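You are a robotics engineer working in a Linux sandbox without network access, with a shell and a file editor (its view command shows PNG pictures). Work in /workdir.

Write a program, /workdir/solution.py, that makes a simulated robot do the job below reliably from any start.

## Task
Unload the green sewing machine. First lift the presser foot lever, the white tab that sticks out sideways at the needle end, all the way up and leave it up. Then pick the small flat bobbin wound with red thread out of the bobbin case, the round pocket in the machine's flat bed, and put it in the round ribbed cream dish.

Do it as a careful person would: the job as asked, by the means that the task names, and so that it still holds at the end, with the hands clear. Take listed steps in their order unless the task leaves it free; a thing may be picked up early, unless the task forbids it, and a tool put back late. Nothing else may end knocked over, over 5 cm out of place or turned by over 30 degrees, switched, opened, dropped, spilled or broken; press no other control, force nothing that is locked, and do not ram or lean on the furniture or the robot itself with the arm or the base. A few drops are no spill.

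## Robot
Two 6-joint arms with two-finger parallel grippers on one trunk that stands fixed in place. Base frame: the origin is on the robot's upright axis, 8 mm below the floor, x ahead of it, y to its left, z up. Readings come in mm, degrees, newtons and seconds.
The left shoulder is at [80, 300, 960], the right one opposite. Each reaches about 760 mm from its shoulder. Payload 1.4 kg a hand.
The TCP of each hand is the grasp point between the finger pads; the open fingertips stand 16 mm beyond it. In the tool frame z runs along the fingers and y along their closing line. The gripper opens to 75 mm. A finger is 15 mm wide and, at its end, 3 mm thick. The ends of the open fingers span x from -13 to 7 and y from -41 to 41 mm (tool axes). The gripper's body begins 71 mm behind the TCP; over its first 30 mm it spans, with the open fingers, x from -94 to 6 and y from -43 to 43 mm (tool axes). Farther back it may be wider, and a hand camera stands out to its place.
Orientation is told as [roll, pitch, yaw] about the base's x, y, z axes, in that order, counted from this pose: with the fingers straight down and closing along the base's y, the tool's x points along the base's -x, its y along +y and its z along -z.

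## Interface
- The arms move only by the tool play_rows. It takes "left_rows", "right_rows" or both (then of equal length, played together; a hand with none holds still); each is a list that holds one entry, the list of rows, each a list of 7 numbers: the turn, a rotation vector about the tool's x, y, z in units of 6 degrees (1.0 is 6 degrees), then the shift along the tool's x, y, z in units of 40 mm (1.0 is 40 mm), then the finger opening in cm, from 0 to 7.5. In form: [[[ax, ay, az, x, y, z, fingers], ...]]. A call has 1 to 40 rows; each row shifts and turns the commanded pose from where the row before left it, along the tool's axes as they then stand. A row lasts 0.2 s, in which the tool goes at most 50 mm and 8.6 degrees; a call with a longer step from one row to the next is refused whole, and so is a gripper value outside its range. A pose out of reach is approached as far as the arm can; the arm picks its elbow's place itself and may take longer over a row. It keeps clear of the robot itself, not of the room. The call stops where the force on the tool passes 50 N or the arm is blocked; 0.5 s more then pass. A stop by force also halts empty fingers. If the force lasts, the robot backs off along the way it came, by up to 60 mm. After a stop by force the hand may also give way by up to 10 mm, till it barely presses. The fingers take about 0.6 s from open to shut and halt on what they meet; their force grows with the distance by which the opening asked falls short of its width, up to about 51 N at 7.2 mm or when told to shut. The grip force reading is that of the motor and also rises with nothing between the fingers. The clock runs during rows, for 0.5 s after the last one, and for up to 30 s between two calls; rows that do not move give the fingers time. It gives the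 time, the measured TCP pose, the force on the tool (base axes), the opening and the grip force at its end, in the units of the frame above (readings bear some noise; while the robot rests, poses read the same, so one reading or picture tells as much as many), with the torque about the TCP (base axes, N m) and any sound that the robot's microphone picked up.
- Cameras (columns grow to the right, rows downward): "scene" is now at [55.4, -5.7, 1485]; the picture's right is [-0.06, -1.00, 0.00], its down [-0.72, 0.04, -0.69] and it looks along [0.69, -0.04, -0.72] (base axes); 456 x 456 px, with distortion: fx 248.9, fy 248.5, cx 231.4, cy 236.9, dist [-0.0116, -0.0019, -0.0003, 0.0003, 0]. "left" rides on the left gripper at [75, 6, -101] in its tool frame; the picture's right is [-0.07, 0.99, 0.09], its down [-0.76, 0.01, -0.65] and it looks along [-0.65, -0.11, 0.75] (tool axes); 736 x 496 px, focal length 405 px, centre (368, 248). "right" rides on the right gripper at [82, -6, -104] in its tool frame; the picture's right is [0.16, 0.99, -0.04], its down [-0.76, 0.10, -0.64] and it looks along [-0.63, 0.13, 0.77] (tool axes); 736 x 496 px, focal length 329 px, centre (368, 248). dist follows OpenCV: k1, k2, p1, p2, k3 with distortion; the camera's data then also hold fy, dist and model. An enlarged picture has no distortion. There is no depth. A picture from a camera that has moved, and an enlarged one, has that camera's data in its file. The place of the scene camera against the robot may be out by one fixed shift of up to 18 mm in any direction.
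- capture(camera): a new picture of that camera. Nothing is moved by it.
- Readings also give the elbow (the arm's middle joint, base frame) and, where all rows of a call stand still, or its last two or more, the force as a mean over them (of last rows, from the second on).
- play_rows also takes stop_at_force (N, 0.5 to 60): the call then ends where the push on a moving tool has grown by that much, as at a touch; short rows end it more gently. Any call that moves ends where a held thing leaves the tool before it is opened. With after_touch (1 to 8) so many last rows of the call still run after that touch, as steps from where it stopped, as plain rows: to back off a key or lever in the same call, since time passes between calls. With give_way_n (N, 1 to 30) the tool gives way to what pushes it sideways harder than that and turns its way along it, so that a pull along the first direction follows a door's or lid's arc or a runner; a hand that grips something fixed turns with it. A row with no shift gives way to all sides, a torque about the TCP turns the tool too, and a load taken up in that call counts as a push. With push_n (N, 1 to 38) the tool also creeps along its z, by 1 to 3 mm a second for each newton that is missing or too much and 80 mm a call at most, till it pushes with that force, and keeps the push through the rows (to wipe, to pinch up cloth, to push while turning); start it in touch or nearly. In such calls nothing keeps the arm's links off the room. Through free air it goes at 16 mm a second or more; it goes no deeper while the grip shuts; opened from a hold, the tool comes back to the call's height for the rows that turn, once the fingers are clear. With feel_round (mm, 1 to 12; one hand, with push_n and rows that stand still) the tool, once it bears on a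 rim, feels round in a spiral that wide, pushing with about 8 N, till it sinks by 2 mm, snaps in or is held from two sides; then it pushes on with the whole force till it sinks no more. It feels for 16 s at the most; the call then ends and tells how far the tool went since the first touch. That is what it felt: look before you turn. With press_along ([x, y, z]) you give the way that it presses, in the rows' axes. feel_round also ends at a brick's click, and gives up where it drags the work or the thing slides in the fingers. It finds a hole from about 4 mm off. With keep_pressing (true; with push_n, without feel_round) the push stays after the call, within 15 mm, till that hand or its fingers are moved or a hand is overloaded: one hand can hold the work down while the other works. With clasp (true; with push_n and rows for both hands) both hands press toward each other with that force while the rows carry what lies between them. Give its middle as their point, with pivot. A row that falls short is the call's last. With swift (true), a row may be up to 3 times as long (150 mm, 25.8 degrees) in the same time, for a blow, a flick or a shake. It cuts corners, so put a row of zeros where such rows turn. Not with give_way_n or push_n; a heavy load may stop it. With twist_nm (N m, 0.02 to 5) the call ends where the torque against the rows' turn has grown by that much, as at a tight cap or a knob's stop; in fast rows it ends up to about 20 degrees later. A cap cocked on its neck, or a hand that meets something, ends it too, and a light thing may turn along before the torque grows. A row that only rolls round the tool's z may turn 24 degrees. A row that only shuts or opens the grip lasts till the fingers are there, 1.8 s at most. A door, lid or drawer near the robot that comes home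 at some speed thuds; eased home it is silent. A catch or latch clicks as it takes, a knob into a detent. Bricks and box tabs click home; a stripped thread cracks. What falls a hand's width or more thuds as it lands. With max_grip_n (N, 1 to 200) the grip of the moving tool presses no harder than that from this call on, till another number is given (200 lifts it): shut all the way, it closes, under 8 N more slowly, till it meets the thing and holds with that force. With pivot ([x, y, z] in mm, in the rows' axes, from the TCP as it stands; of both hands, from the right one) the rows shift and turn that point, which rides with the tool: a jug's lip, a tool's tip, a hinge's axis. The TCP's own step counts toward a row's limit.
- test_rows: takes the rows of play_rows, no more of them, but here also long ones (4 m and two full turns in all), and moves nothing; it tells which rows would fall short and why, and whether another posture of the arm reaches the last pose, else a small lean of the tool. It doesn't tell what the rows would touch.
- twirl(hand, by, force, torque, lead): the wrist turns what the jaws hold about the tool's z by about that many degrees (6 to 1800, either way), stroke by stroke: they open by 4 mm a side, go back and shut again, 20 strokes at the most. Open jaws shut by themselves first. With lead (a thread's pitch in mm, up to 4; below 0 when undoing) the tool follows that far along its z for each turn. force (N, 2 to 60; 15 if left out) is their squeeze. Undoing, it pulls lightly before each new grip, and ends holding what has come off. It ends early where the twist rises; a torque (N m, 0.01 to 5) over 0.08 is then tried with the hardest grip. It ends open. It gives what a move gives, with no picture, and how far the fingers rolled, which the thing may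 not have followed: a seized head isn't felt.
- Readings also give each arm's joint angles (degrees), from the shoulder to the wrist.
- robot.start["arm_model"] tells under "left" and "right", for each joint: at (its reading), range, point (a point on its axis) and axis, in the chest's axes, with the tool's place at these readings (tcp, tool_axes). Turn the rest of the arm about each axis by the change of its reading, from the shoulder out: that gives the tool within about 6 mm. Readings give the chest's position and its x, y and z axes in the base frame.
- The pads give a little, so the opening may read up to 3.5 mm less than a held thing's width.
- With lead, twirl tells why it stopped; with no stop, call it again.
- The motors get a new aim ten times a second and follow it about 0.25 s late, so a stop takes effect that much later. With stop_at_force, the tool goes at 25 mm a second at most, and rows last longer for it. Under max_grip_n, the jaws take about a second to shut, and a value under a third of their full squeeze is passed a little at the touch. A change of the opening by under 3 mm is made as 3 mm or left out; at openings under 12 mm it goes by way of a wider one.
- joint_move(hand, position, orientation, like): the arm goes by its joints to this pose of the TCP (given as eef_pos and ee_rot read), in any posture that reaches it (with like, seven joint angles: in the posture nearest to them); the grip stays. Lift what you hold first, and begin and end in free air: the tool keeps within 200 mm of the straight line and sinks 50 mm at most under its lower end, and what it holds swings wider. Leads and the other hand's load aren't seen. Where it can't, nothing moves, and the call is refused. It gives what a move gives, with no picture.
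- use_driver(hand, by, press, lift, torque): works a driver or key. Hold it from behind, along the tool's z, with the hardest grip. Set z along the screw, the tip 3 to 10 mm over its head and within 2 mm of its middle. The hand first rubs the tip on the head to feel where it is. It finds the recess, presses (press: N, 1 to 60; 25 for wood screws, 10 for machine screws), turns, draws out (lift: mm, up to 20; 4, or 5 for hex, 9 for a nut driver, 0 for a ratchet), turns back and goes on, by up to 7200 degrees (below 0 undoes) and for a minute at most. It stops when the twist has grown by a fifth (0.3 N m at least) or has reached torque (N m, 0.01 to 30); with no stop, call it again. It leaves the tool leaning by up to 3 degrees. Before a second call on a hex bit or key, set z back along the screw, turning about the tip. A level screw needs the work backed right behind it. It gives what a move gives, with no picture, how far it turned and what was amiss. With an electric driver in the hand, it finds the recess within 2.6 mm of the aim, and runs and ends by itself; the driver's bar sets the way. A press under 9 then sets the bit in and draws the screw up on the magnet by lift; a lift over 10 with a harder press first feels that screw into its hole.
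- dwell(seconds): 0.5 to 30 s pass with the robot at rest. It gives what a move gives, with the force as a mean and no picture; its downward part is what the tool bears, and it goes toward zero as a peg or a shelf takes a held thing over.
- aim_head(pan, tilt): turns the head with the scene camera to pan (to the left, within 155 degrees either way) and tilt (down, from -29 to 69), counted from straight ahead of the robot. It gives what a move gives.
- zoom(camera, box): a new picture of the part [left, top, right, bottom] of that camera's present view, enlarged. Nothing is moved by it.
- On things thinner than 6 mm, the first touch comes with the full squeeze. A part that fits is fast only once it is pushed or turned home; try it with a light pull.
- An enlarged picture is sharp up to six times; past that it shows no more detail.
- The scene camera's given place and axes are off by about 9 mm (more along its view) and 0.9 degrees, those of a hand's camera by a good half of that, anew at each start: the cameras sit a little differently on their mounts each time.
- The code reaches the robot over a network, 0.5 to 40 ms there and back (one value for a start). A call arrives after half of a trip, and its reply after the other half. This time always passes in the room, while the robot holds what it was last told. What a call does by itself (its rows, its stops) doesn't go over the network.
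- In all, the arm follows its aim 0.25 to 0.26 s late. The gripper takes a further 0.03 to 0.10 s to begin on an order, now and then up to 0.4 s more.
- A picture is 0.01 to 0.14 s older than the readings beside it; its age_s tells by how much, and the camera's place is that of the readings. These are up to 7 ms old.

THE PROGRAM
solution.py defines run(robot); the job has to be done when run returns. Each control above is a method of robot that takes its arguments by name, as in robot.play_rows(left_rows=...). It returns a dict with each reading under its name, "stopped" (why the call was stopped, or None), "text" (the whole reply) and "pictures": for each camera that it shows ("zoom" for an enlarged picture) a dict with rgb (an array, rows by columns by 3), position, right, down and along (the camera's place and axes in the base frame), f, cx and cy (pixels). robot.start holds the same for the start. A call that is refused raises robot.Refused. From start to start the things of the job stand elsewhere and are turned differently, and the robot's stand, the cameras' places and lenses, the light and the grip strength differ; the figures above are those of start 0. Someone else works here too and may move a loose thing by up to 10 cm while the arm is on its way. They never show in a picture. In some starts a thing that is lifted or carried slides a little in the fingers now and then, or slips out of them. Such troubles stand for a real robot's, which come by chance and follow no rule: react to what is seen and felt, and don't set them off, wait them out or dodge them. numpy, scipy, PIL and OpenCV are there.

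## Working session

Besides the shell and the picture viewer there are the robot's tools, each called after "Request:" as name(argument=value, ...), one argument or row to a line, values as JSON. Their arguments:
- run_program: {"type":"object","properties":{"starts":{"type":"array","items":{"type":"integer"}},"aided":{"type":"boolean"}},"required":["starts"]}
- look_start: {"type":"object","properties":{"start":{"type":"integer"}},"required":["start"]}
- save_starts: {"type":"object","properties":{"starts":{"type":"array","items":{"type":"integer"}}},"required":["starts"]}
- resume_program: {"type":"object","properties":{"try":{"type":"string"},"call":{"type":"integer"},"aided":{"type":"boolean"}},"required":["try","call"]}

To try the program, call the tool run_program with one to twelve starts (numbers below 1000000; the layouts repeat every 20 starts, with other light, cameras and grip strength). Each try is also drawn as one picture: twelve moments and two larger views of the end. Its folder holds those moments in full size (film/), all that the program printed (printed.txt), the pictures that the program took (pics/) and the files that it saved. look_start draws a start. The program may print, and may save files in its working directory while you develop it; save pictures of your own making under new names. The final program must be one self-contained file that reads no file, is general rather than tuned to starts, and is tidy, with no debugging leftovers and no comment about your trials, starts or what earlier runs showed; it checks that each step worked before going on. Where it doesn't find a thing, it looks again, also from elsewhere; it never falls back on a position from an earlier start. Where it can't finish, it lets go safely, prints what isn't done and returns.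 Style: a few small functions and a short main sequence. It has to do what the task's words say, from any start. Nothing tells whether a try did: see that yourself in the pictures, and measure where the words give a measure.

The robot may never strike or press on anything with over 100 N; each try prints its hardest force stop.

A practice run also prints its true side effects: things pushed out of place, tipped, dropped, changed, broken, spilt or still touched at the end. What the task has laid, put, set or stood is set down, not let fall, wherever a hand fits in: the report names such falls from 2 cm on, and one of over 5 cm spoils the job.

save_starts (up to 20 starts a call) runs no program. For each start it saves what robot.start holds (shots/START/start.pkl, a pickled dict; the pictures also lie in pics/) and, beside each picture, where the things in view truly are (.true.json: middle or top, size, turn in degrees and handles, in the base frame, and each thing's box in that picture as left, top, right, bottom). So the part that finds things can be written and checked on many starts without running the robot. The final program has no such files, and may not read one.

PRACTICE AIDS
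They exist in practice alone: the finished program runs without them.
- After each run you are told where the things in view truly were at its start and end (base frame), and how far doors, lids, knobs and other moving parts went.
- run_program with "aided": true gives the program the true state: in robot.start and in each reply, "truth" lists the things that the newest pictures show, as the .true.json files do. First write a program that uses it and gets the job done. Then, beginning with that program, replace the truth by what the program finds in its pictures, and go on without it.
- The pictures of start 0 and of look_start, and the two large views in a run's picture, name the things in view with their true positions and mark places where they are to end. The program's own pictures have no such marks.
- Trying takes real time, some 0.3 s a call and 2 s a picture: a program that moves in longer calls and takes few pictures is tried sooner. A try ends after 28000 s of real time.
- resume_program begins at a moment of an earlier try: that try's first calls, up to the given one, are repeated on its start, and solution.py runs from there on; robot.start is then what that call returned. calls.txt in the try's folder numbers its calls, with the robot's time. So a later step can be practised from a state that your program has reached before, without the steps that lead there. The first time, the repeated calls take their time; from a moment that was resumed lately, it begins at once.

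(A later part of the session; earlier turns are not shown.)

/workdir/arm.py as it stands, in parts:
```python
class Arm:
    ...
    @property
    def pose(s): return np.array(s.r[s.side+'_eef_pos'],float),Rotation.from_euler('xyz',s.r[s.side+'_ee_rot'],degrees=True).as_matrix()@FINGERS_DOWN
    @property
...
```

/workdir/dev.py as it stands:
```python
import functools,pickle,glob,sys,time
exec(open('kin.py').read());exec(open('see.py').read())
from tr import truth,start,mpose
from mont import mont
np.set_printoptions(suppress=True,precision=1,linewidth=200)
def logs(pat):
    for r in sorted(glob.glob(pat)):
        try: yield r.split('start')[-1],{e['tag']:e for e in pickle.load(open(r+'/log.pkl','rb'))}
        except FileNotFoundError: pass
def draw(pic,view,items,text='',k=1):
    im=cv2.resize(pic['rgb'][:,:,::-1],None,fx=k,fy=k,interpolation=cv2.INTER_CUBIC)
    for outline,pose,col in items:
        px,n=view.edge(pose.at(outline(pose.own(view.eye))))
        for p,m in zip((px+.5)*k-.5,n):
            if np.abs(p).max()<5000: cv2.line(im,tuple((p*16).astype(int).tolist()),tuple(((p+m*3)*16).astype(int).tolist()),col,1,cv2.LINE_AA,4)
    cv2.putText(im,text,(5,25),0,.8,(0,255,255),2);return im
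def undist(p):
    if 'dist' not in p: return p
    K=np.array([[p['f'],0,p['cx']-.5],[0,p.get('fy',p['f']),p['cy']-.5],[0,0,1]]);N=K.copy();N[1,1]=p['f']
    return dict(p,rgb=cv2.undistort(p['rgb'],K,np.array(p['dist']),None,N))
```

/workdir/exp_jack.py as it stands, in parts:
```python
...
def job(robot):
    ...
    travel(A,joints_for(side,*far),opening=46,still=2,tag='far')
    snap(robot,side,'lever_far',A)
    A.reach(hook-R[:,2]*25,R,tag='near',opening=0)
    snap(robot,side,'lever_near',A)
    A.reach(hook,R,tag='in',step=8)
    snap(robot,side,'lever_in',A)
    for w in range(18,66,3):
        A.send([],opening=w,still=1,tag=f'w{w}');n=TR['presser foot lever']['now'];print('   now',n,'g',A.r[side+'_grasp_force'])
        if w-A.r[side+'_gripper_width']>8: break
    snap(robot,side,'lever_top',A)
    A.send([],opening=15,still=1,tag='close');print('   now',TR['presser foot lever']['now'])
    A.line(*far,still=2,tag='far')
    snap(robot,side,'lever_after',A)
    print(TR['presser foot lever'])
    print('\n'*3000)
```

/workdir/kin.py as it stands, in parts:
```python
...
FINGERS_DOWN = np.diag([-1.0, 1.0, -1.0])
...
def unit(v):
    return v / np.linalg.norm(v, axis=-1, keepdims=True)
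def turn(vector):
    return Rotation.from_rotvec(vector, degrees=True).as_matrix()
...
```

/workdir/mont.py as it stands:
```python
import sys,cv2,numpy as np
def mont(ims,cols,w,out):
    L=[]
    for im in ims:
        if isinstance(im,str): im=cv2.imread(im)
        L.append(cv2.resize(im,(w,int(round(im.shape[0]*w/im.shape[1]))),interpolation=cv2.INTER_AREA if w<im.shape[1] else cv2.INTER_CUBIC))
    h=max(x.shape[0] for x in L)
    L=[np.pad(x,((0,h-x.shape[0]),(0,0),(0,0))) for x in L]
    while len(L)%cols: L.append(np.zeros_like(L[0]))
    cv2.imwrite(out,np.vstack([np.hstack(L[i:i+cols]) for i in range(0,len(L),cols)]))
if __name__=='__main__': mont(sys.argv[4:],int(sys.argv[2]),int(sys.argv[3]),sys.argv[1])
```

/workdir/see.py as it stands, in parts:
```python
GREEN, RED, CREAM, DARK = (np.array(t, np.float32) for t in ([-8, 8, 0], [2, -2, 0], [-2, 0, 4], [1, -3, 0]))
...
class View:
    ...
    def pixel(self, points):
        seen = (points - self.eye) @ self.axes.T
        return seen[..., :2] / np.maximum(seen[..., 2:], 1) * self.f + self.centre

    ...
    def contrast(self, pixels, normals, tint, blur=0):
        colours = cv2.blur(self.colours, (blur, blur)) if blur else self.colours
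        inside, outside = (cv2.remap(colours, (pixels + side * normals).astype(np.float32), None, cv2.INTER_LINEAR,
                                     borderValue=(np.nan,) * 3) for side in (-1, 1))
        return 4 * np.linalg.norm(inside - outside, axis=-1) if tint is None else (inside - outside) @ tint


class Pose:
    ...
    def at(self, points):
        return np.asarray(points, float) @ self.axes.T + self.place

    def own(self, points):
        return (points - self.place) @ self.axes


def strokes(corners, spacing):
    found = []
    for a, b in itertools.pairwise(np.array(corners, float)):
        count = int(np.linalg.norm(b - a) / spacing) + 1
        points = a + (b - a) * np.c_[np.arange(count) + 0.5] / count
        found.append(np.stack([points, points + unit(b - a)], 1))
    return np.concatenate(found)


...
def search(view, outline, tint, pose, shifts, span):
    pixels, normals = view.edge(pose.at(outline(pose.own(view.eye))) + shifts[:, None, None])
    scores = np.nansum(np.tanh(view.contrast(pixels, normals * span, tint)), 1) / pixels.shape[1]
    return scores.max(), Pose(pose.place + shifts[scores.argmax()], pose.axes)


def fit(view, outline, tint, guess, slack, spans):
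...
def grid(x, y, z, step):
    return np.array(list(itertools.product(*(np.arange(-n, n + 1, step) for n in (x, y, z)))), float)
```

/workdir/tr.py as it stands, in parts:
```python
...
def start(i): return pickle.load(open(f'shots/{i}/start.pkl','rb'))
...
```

View /workdir/v/a.png

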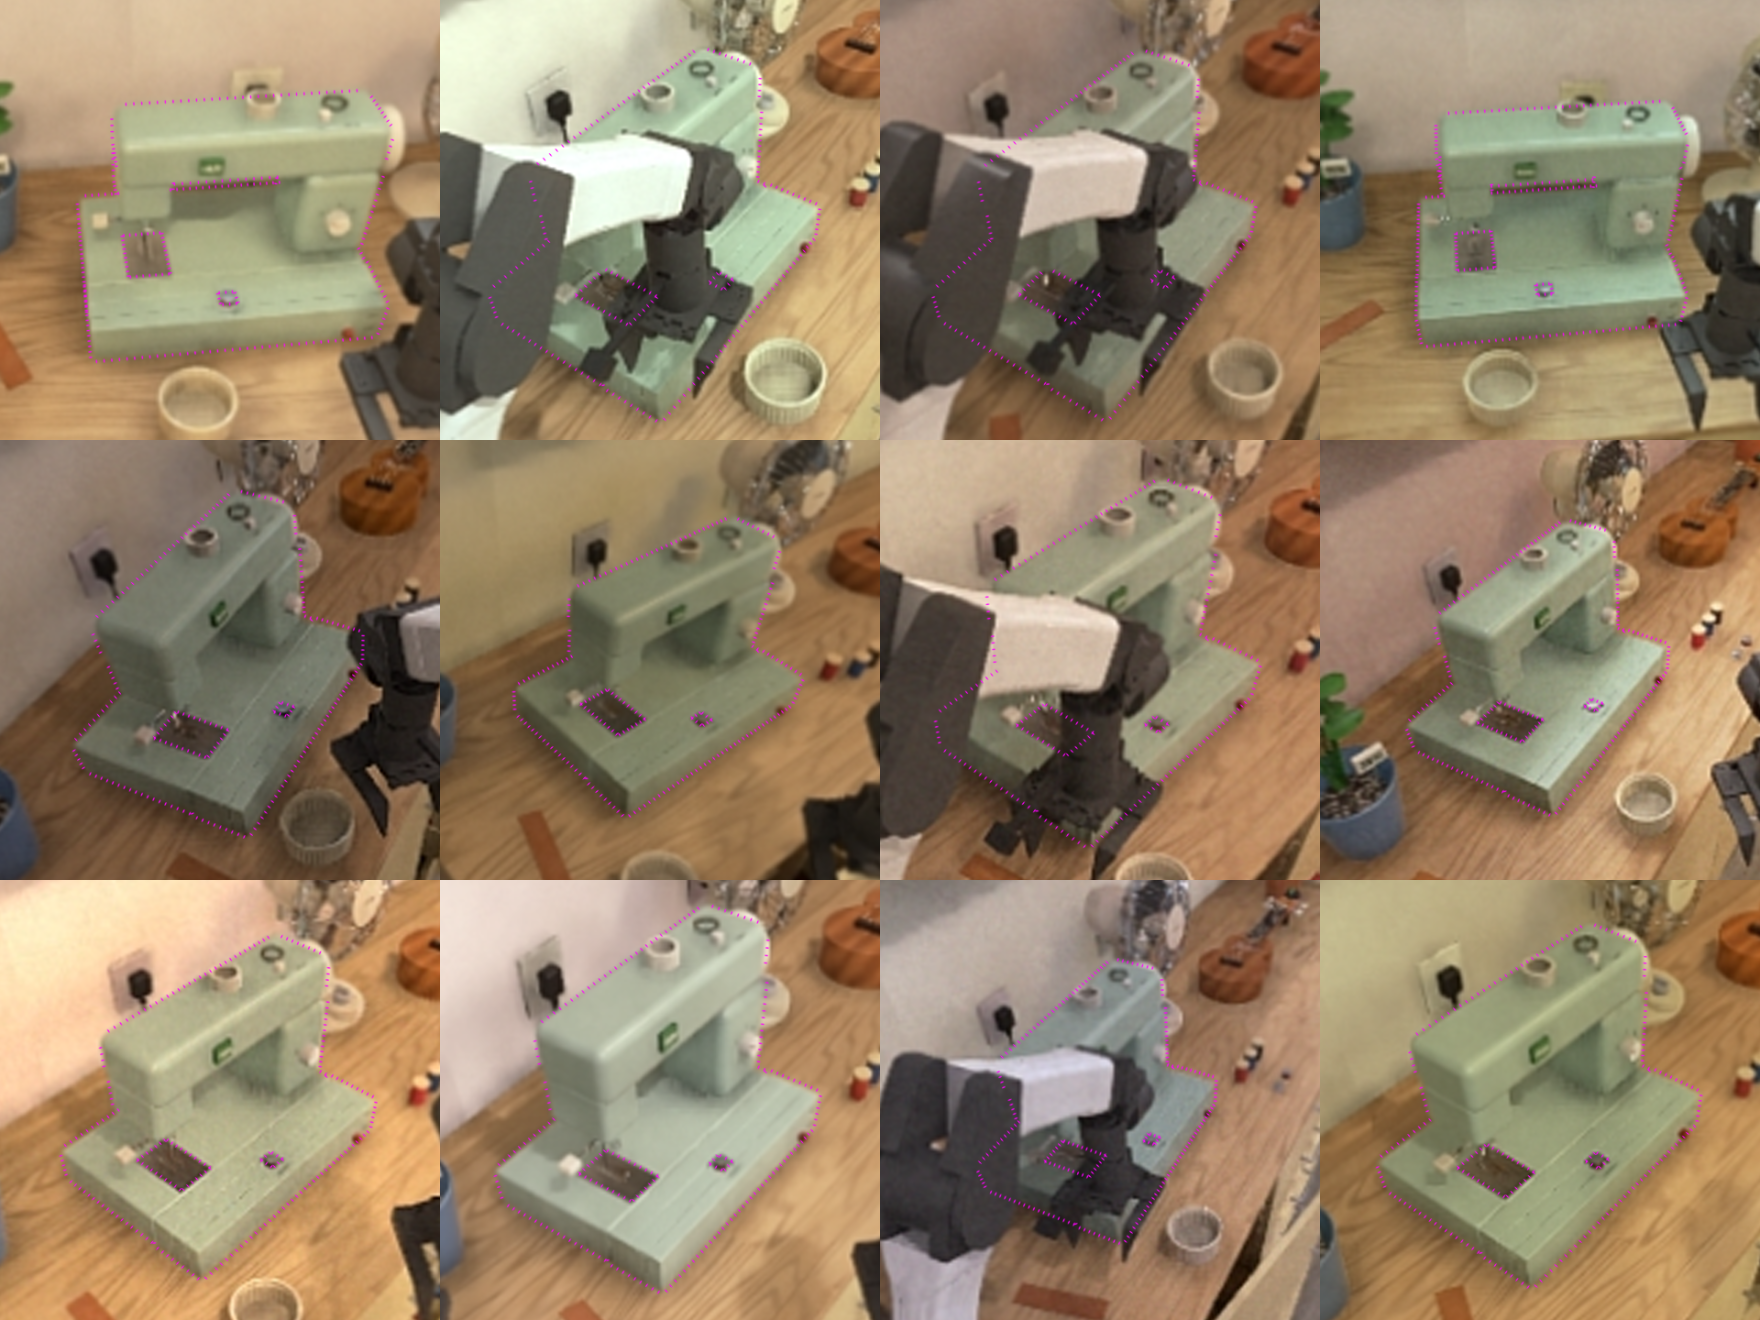

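```bash
cd /workdir && cat >> see.py <<'E'


FINGER_EDGE = np.array([(6.5, 6.3, -4), (5, 2.8, 15.5), (5, 0, 16), (-5, 0, 16), (-13, 0, 1)])


def finger_outline(width):
    edge = FINGER_EDGE + [0, width / 2, 0]
    return np.concatenate([strokes(edge, 0.5), strokes(edge[::-1] * [1, -1, 1], 0.5)])
E
cat > t2.py <<'E'
exec(open('dev.py').read())
ims=[]
for n,L in logs('runs/008*'):
  for tag in ('bob_near_z','lever_in_z'):
    if tag not in L: continue
    e=L[tag];v=View(e['pic']);T=Pose(*e['pose']);ol=lambda eye:finger_outline(e['width'])
    s0,g=search(v,ol,DARK,T,grid(14,14,0,1)@v.axes,v.f/150)
    s,P=fit(v,ol,DARK,g,[8,8,8,.3,.3,.3],(16,12,8,5,4))
    print(n,tag,e['cam'],round(s0,2),round(s,2),T.own(P.place),T.own(v.eye))
    ims.append(draw(e['pic'],v,[(ol,P,(255,0,255))],n))
mont(ims[:9],3,660,'v/a.png')
E
python t2.py
```

```text
20 bob_near_z right 0.12 0.04 [  4.7 -13.9   5.2] [  85.2  -11.8 -106.1]
20 lever_in_z left 0.23 0.19 [6.5 4.9 6.9] [  84.3    9.4 -105. ]
22 bob_near_z left 0.18 0.15 [-10.4  -5.8  -8.8] [  86.9   12.1 -103.9]
22 lever_in_z left 0.18 0.12 [ -6.5 -13.   -7.6] [  87.    12.  -103.9]
23 bob_near_z right 0.18 0.18 [ 7.7 -9.8  6. ] [  79.4   -3.1 -101.2]
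23 lever_in_z left 0.18 0.1 [-5.7  7.9 -4.4] [  80.3   15.3 -105.2]
24 bob_near_z right 0.13 0.05 [0.5 6.4 1. ] [  86.    -7.  -105.6]
24 lever_in_z right 0.16 0.07 [ 0.7 -7.3 -0.1] [  85.6   -6.7 -106. ]
25 lever_in_z right 0.17 0.13 [-3.4 -5.2 -2.7] [  79.6   -7.7 -104.2]
26 bob_near_z left 0.16 0.1 [ 9.  -4.5  7.1] [  85.     7.7 -104.1]
26 lever_in_z left 0.19 0.14 [ 9.  -8.1  6. ] [  85.2    7.4 -103.8]
27 bob_near_z right 0.33 0.3 [9.2 7.4 6.5] [  83.   -10.6 -106.1]
27 lever_in_z right 0.15 0.05 [-1.6  1.8 -1.6] [  83.1  -10.7 -106.2]
28 bob_near_z right 0.19 0.1 [  7.8 -12.6   5.3] [  84.9   -2.1 -100.2]
28 lever_in_z right 0.17 0.14 [8.3 0.9 6.2] [  84.8   -2.2 -100.4]
29 bob_near_z right 0.13 0.07 [ -1.2 -10.3  -1.8] [  79.9   -3.7 -102.7]
29 lever_in_z right 0.11 0.04 [-2.6  6.9 -2.7] [  79.9   -3.5 -102.7]
```

View /workdir/v/a.png

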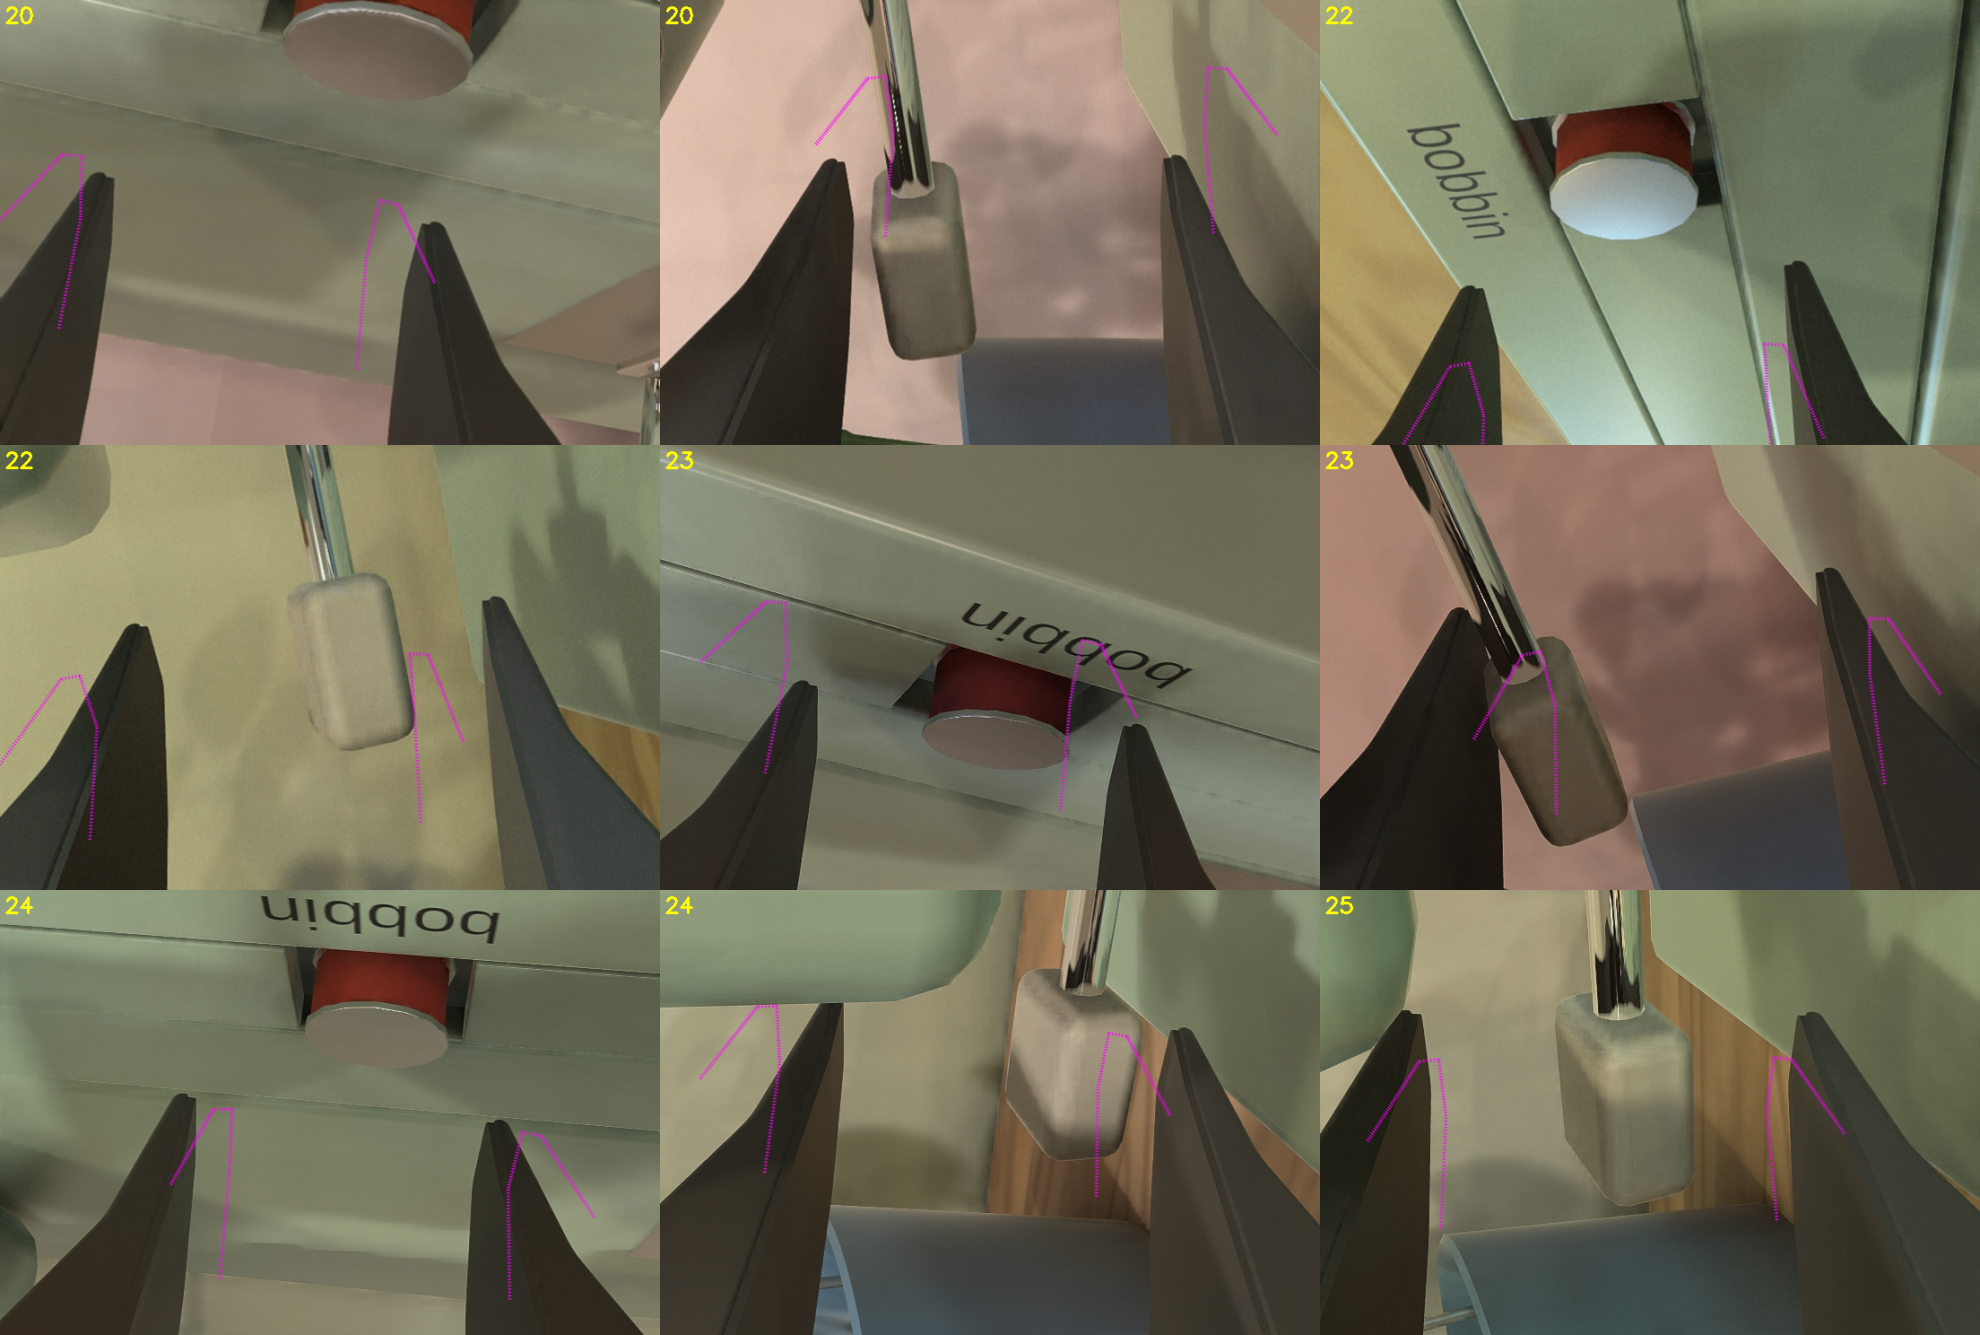

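```bash
cd /workdir && sed -i 's/^FINGER_EDGE = .*/FINGER_EDGE = np.array([(-13, 0, 1), (-5, 0, 16), (5, 0, 16), (5, 2.8, 15.5), (6.5, 4.5, -8)])/' see.py && cat > t2.py <<'E'
exec(open('dev.py').read())
def edges(v,st,tint,span):
    px,n=v.edge(st);steps=np.arange(-span,span+.1,.25)
    f=np.nan_to_num(v.contrast(px[:,None]+n[:,None]*steps[:,None],n[:,None]*1.5,tint))
    return steps[f.argmax(1)]*((st[:,0]-v.eye)@v.axes[2])/v.f,f.max(1)
ims=[];res=[];sh=[]
for n,L in list(logs('runs/008*'))+list(logs('runs/00[47]*')):
  for tag in ('bob_near_z','lever_in_z'):
    if tag not in L or not L[tag].get('width'): continue
    e=L[tag];v=View(e['pic']);T=Pose(*e['pose']);ol=lambda eye:finger_outline(e['width'])
    s0,g=search(v,ol,DARK,T,grid(14,14,0,1)@v.axes,v.f/150)
    s,P=fit(v,ol,DARK,g,[8,8,8,.3,.3,.3],(16,12,8,5,4))
    print(n,tag,e['cam'],round(s0,2),round(s,2),T.own(P.place),T.own(v.eye));sh.append(T.own(P.place))
    d,w=edges(v,P.at(ol(0)),DARK,14);res.append(np.where(w>.3,d,np.nan))
    ims.append(draw(e['pic'],v,[(ol,P,(255,0,255))],n))
r=np.nanmedian(res,0);k=len(r)//2
print(np.c_[finger_outline(0)[:k,0],r[:k]*10,r[k:][::-1]*10][::4]);print(np.mean(sh,0),np.std(sh,0))
mont(ims[:6],3,660,'v/a.png')
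E
python t2.py
```

```text
20 bob_near_z right 0.59 0.41 [ 6.5 -8.7  2.7] [  85.2  -11.8 -106.1]
20 lever_in_z left 0.77 0.32 [-1.8 -1.  -2. ] [  84.3    9.4 -105. ]
22 bob_near_z left 0.69 0.4 [-0.3 -2.4 -0.2] [  86.9   12.1 -103.9]
22 lever_in_z left 0.67 0.48 [-0.4 -2.8 -4.5] [  87.    12.  -103.9]
23 bob_near_z right 0.58 0.38 [ 3.  -3.5 -0.9] [  79.4   -3.1 -101.2]
23 lever_in_z left 0.46 0.3 [3.7 1.3 0.5] [  80.3   15.3 -105.2]
24 bob_near_z right 0.81 0.4 [1.9 1.3 5. ] [  86.    -7.  -105.6]
24 lever_in_z right 0.78 0.44 [2.4 1.7 0.6] [  85.6   -6.7 -106. ]
25 lever_in_z right 0.38 0.16 [ 2.  -7.6  1.2] [  79.6   -7.7 -104.2]
26 bob_near_z left 0.36 0.29 [ 5.1  3.3 -3.6] [  85.     7.7 -104.1]
26 lever_in_z left 0.46 0.17 [ 1.4  1.9 -1.3] [  85.2    7.4 -103.8]
27 bob_near_z right 0.59 0.3 [ 4.1 -0.6  4. ] [  83.   -10.6 -106.1]
27 lever_in_z right 0.52 0.4 [ 6.3 -1.6  3.1] [  83.1  -10.7 -106.2]
28 bob_near_z right 0.8 0.33 [ 0.5 -4.   4.2] [  84.9   -2.1 -100.2]
28 lever_in_z right 0.48 0.33 [-0.2 -4.   5. ] [  84.8   -2.2 -100.4]
29 bob_near_z right 0.45 0.63 [ 4.4 -1.7  4.9] [  79.9   -3.7 -102.7]
29 lever_in_z right 0.48 0.33 [ 4.6 -1.5 -0.2] [  79.9   -3.5 -102.7]
0 bob_near_z right 0.69 0.39 [ 3.4 -0.5  1.2] [  82.4   -6.2 -103.6]
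0 lever_in_z left 0.76 0.43 [ 3.5  1.9 -1.5] [  75.7    6.8 -100.3]
1 lever_in_z left 0.69 0.37 [ 2.  -4.1  6.9] [  85.9   14.6 -105. ]
9 bob_near_z right 0.75 0.42 [ 0.1 -4.5  1.7] [  86.1   -1.7 -104.2]
9 lever_in_z right 0.81 0.37 [ 0.2 -4.7  1.7] [  86.1   -2.  -104.2]
1 bob_near_z left 0.67 0.52 [ 0.3 -5.2  9.9] [  85.5   14.5 -105.2]
1 lever_in_z left 0.57 0.35 [ 1.1 -4.8  7. ] [  85.7   14.9 -105.3]
12 bob_near_z left 0.75 0.34 [1.3 1.4 1.6] [  86.1    7.1 -104.2]
12 lever_in_z left 0.68 0.33 [0.5 1.1 2.5] [  86.3    6.6 -104.2]
[[-12.9   0.    1.2   4.1   7.2]
 [-12.    0.    2.9   3.8   5.3]
 [-11.1   0.    4.6   3.4   4.6]
 [-10.1   0.    6.4   2.6   4.3]
 [ -9.2   0.    8.1   2.1   4.4]
 [ -8.3   0.    9.8   0.9   3.9]
 [ -7.4   0.   11.5   0.6   3. ]
 [ -6.5   0.   13.2  -2.9   2. ]
 [ -5.6   0.   14.9  -4.7   1.3]
 [ -4.3   0.   16.   -1.2   0. ]
 [ -2.4   0.   16.   -0.8  -0.3]
 [ -0.5   0.   16.   -0.3  -0.3]
 [  1.4   0.   16.   -0.3   0. ]
 [  3.3   0.   16.    0.   -0.2]
 [  5.    0.2  16.   -7.5  -7.1]
 [  5.    2.1  15.6  -4.6  -1.3]
 [  5.1   2.9  14.3  -6.   -2.6]
 [  5.2   3.   12.3  -4.5  -0.8]
 [  5.3   3.2  10.4  -3.6  -0.4]
 [  5.5   3.3   8.4  -2.8   0. ]
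 [  5.6   3.5   6.4  -1.2   1.4]
 [  5.7   3.6   4.5  -0.3   2.5]
 [  5.8   3.7   2.5   0.7   3.7]
 [  6.    3.9   0.6   2.3   4.7]
 [  6.1   4.   -1.4   3.    5.7]
 [  6.2   4.2  -3.3   4.2   7. ]
 [  6.3   4.3  -5.3   5.4   8. ]
 [  6.5   4.4  -7.3   6.5   7.9]]
[ 2.1 -1.9  1.9] [2.1 3.1 3.3]
```

View /workdir/v/a.png

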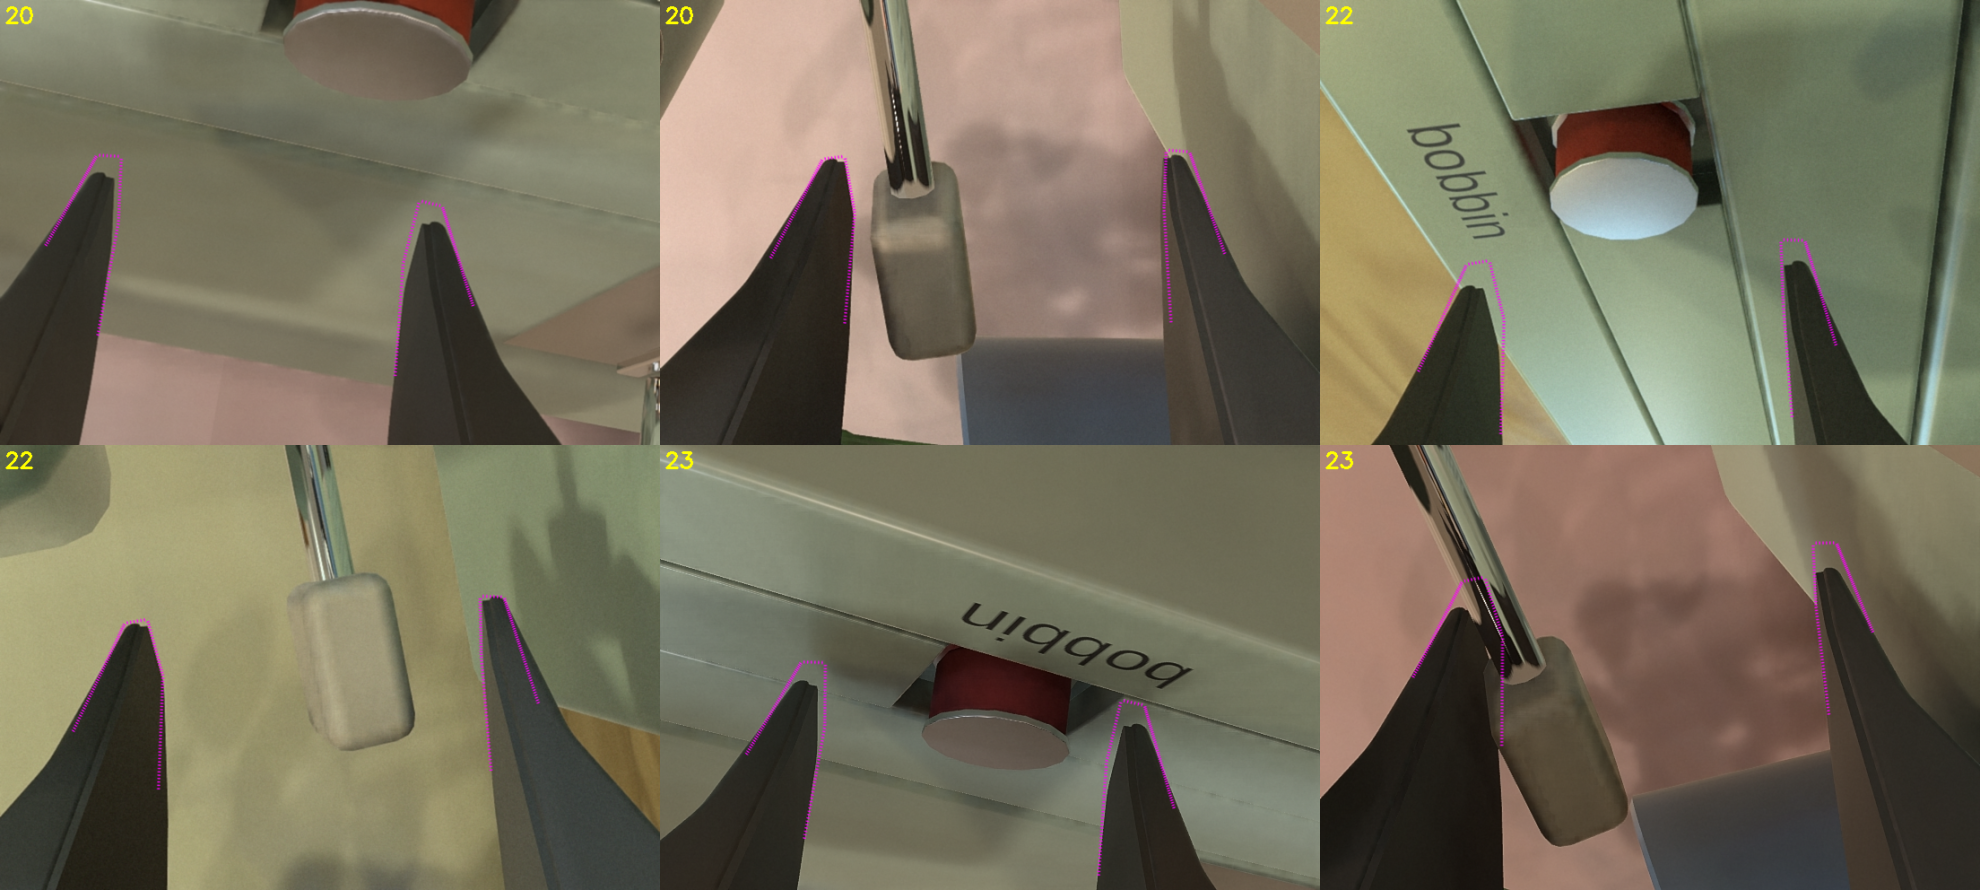

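```bash
cd /workdir && cat > t3.py <<'E'
exec(open('dev.py').read())
np.set_printoptions(precision=2)
def st(corners,count=12):
    out=[]
    for a,b in itertools.pairwise(corners):
        p=a+(b-a)*np.c_[np.arange(count)+.5]/count;out.append(np.stack([p,p+unit(b-a)],1))
    return np.concatenate(out)
def fo(V,w):
    e=V+[0,w/2,0];return np.concatenate([st(e),st(e[::-1]*[1,-1,1])])
V0=np.array([(-13,-.3,1),(-5,0,16),(5.5,0,16),(5.5,2.3,16),(6.5,5,-8.)])
obs=[];keys={}
for n,L in list(logs('runs/008*'))+list(logs('runs/00[47]*')):
  for tag in ('bob_near_z','lever_in_z','bob_up_z','lever_near_z','bob_far_z'):
    if tag not in L or L[tag].get('width') is None: continue
    e=L[tag];v=View(e['pic']);T=Pose(*e['pose'])
    if e['width']<10: continue
    u=v.pixel(T.at(fo(V0,e['width'])[:,0]))
    if (u<20).any() or (u>[716,520]).any(): continue
    obs.append((keys.setdefault((n,e['cam']),len(keys)),v,T,e['width'],tag))
for (n,c),k in list(keys.items()):
    if int(n)<20:
        s=start(int(n));T=Pose(s[c+'_eef_pos'],Rotation.from_euler('xyz',s[c+'_ee_rot'],degrees=True).as_matrix()@FINGERS_DOWN)
        obs.append((k,View(s['pictures'][c]),T,s[c+'_gripper_width'],'start'))
S=np.zeros((len(keys),6));best=np.zeros(len(keys))
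for k,v,T,w,tag in obs:
    ol=lambda eye:fo(V0,w)
    s0,g=search(v,ol,DARK,T,grid(12,12,6,1)@v.axes*1,v.f/250)
    if s0>best[k] and tag!='start': best[k]=s0;S[k,:3]=T.own(g.place)
V=V0.copy()
for span in (1.5,1.2,1,.8,.6,.6):
    E=[]
    for k,v,T,w,tag in obs:
        px,n=v.edge(T.at(fo(V,w)@turn(S[k,3:]).T+S[k,:3]));sp=span*v.f/140;steps=np.linspace(-sp,sp,81)
        f=np.nan_to_num(v.contrast(px[:,None]+n[:,None]*steps[:,None],n[:,None]*1.5,DARK))
        E.append((px+n*steps[f.argmax(1),None],n*(f.max(1)>.3)[:,None]*140/v.f*(1 if v.f>600 else .5)))
    def res(x):
        V=x[:15].reshape(5,3);S=x[15:].reshape(-1,6)
        return np.concatenate([((v.pixel(T.at(fo(V,w)[:,0]@turn(S[k,3:]).T+S[k,:3]))-e)*n).sum(1)/.15 for (k,v,T,w,_),(e,n) in zip(obs,E)]+[(S/[4,4,4,.5,.5,.5]).ravel(),((V-V0)/[2,2,.3]).ravel()])
    r=least_squares(res,np.r_[V.ravel(),S.ravel()],loss='soft_l1',max_nfev=8);V=r.x[:15].reshape(5,3);S=r.x[15:].reshape(-1,6)
    print(span,np.median(np.abs(r.fun))*.15)
print(V);print(S.mean(0),S.std(0))
for key,k in keys.items(): print(key,S[k])
E
time python t3.py
```

```text
1.5 0.11083089388718266
1.2 0.08760130618190064
1 0.08389255233792094
0.8 0.08240315008687567
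0.6 0.07949276764735938
0.6 0.07755668160283428
[[-17.2   -0.03   1.04]
 [ -4.02   0.02  15.92]
 [  6.32   0.06  15.88]
 [  6.8    2.69  16.1 ]
 [  5.76   7.62  -7.99]]
[ 0.31 -1.94 -0.84 -0.14  0.02 -0.04] [3.5  3.08 5.32 0.49 0.33 0.25]
('20', 'right') [ 4.59 -8.58 -1.65  0.27  0.24  0.2 ]
('20', 'left') [-4.87 -1.83 -0.81 -0.5   0.39  0.09]
('22', 'left') [-2.26 -2.6  -4.75  0.03  0.14 -0.27]
('23', 'right') [ 1.07 -3.54 -5.51 -0.19  0.    0.06]
('23', 'left') [-2.92  1.25  2.16 -1.23 -0.11 -0.63]
('24', 'right') [ 0.08  1.46  0.91 -0.17 -0.41 -0.09]
('25', 'right') [  8.32  -4.9  -12.89   0.04  -0.43   0.32]
('26', 'left') [ 2.82  3.03 -7.23 -0.51 -0.23 -0.26]
('27', 'right') [ 4.32 -1.42 -0.59  0.67 -0.3   0.09]
('28', 'right') [-3.51 -4.34  7.16  0.01  0.76 -0.09]
('29', 'right') [ 2.29 -1.71 -1.18  0.08 -0.09 -0.17]
('0', 'right') [ 1.57 -0.52 -3.73  0.18 -0.21 -0.17]
('0', 'left') [ 1.28  2.13 -1.17  0.61 -0.28 -0.02]
('1', 'left') [-2.02 -5.16  9.66 -0.89  0.24  0.01]
('9', 'right') [-2.84 -4.84  1.77 -0.15  0.17  0.47]
('12', 'left') [-2.92  0.51  4.43 -0.52  0.51 -0.15]
real	0m36.608s
user	0m41.434s
sys	0m0.998s
```

```bash
cd /workdir && python - <<'E'
s=open('see.py').read()
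s=s[:s.index('FINGER_EDGE =')]+'''FINGER_EDGE = np.array([(-17, 0, 1), (-4, 0, 16), (6.2, 0, 16), (6.8, 2.7, 16), (5.8, 7.6, -8)])


def finger_outline(width):
    edge = FINGER_EDGE + [0, width / 2, 0]
    return np.concatenate([strokes(edge, 99, 15), strokes(edge[::-1] * [1, -1, 1], 99, 15)])
'''
s=s.replace("def strokes(corners, spacing):","def strokes(corners, spacing, least=1):").replace("/ spacing) + 1\n","/ spacing) + least\n")
open('see.py','w').write(s)
E
cat > t2.py <<'E'
exec(open('dev.py').read())
ims=[];res=[];sh=[]
for n,L in list(logs('runs/008*'))+list(logs('runs/00[47]*')):
  for tag in ('bob_near_z','bob_far','lever_in_z','lever_far'):
    if tag not in L or not L[tag].get('width'): continue
    e=L[tag];v=View(e['pic']);T=Pose(*e['pose']);ol=lambda eye:finger_outline(e['width'])
    s0,g=search(v,ol,DARK,T,grid(12,12,3,1)*[1,1,4]@v.axes,v.f/200)
    s,P=fit(v,ol,DARK,g,[8,8,8,.3,.3,.3],np.maximum(2,v.f/140*np.array((1.2,1,.7,.5,.4))))
    print(n,tag,e['cam'],round(s0,2),round(s,2),T.own(P.place));sh.append(T.own(P.place))
    if tag.endswith('z') and n in('25','28','1','23'): ims.append(draw(e['pic'],v,[(ol,P,(255,0,255))],n))
mont(ims[:6],3,560,'v/a.png')
E
python t2.py
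```

```text
20 bob_near_z right 0.92 0.98 [ 4.7 -8.6 -1.7]
20 bob_far right 0.81 1.0 [ 4.4 -8.8 -2.1]
20 lever_in_z left 0.86 0.92 [-5.2 -1.7 -0.1]
20 lever_far left 0.61 0.71 [-4.1 -1.5 -2.4]
22 bob_near_z left 0.83 0.92 [-2.2 -2.5 -5.1]
22 bob_far left 0.85 0.94 [-1.8 -2.7 -5.6]
22 lever_in_z left 0.75 0.94 [-2.4 -2.7 -4.6]
22 lever_far left 0.7 0.92 [-2.1 -2.4 -5.4]
23 bob_near_z right 0.9 0.94 [ 1.1 -3.5 -5.7]
23 bob_far right 0.87 1.0 [ 1.3 -4.1 -5.7]
23 lever_in_z left 0.65 0.57 [ 2.   0.8 -6.3]
23 lever_far left 0.63 0.75 [ 2.3  0.7 -6.6]
24 bob_near_z right 0.89 0.98 [0.1 1.3 1.1]
24 bob_far right 0.83 0.98 [0.  1.6 0.5]
24 lever_in_z right 0.88 0.9 [0.1 1.6 0.6]
24 lever_far right 0.69 0.91 [0.4 1.5 0.3]
25 bob_far right 0.5 0.9 [  8.4  -5.  -13.3]
25 lever_in_z right 0.53 0.88 [  8.4  -5.  -13.1]
25 lever_far right 0.52 0.57 [-6.6 -9.5 12.3]
26 bob_near_z left 0.81 0.82 [ 3.   3.2 -8. ]
26 bob_far left 0.68 0.88 [ 3.5  2.9 -8.2]
26 lever_in_z left 0.79 0.93 [ 2.9  3.2 -6.9]
26 lever_far left 0.55 0.78 [ 3.3  3.1 -7.7]
27 bob_near_z right 0.59 0.62 [ 3.8 -1.4  0.7]
27 bob_far right 0.72 0.97 [ 4.6 -1.8 -1.4]
27 lever_in_z right 0.76 0.83 [ 4.1 -1.6 -1. ]
27 lever_far right 0.52 0.78 [ 4.9 -1.5 -2.1]
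28 bob_near_z right 0.91 0.96 [-3.3 -4.4  6.8]
28 bob_far right 0.68 0.88 [-3.6 -4.6  6.6]
28 lever_in_z right 0.75 0.92 [-3.5 -4.3  7. ]
28 lever_far right 0.59 0.86 [-3.5 -4.1  6.9]
29 bob_near_z right 0.4 0.97 [ 2.  -1.6 -0.7]
29 bob_far right 0.88 0.96 [ 1.9 -1.5 -1.6]
29 lever_in_z right 0.67 0.78 [ 2.5 -1.7 -1.6]
29 lever_far right 0.46 0.56 [ 7.1  0.1 -9.9]
0 bob_near_z right 0.91 0.98 [ 1.6 -0.5 -3.7]
0 bob_far right 0.89 0.99 [ 1.4 -0.4 -4.1]
0 lever_in_z left 0.87 0.94 [ 1.2  2.1 -1.4]
0 lever_far left 0.69 0.78 [ 1.4  2.1 -2.1]
1 bob_far left 0.92 1.0 [-1.6 -5.5  8.6]
1 lever_in_z left 0.94 0.92 [-2.  -5.1  9.9]
1 lever_far left 0.87 0.94 [-1.5 -4.9  8.8]
9 bob_near_z right 0.82 0.95 [-2.8 -4.6  1.8]
9 bob_far right 0.86 0.96 [-2.8 -5.   1.2]
9 lever_in_z right 0.9 0.98 [-2.6 -4.8  1.9]
9 lever_far right 0.64 0.88 [-2.4 -4.9  1.4]
1 bob_near_z left 0.94 0.94 [-2.1 -5.3 10. ]
1 bob_far left 0.88 0.87 [-1.7 -4.9  8.9]
1 lever_in_z left 0.9 0.89 [-2.4 -5.  10.3]
1 lever_far left 0.84 0.99 [-1.9 -4.9  9.6]
12 bob_near_z left 0.76 0.85 [-2.9  0.8  4.9]
12 bob_far left 0.73 0.88 [-3.3  0.6  4.8]
12 lever_in_z left 0.77 0.89 [-2.9  0.5  4.4]
12 lever_far left 0.54 0.68 [-3.   0.4  4.5]
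```

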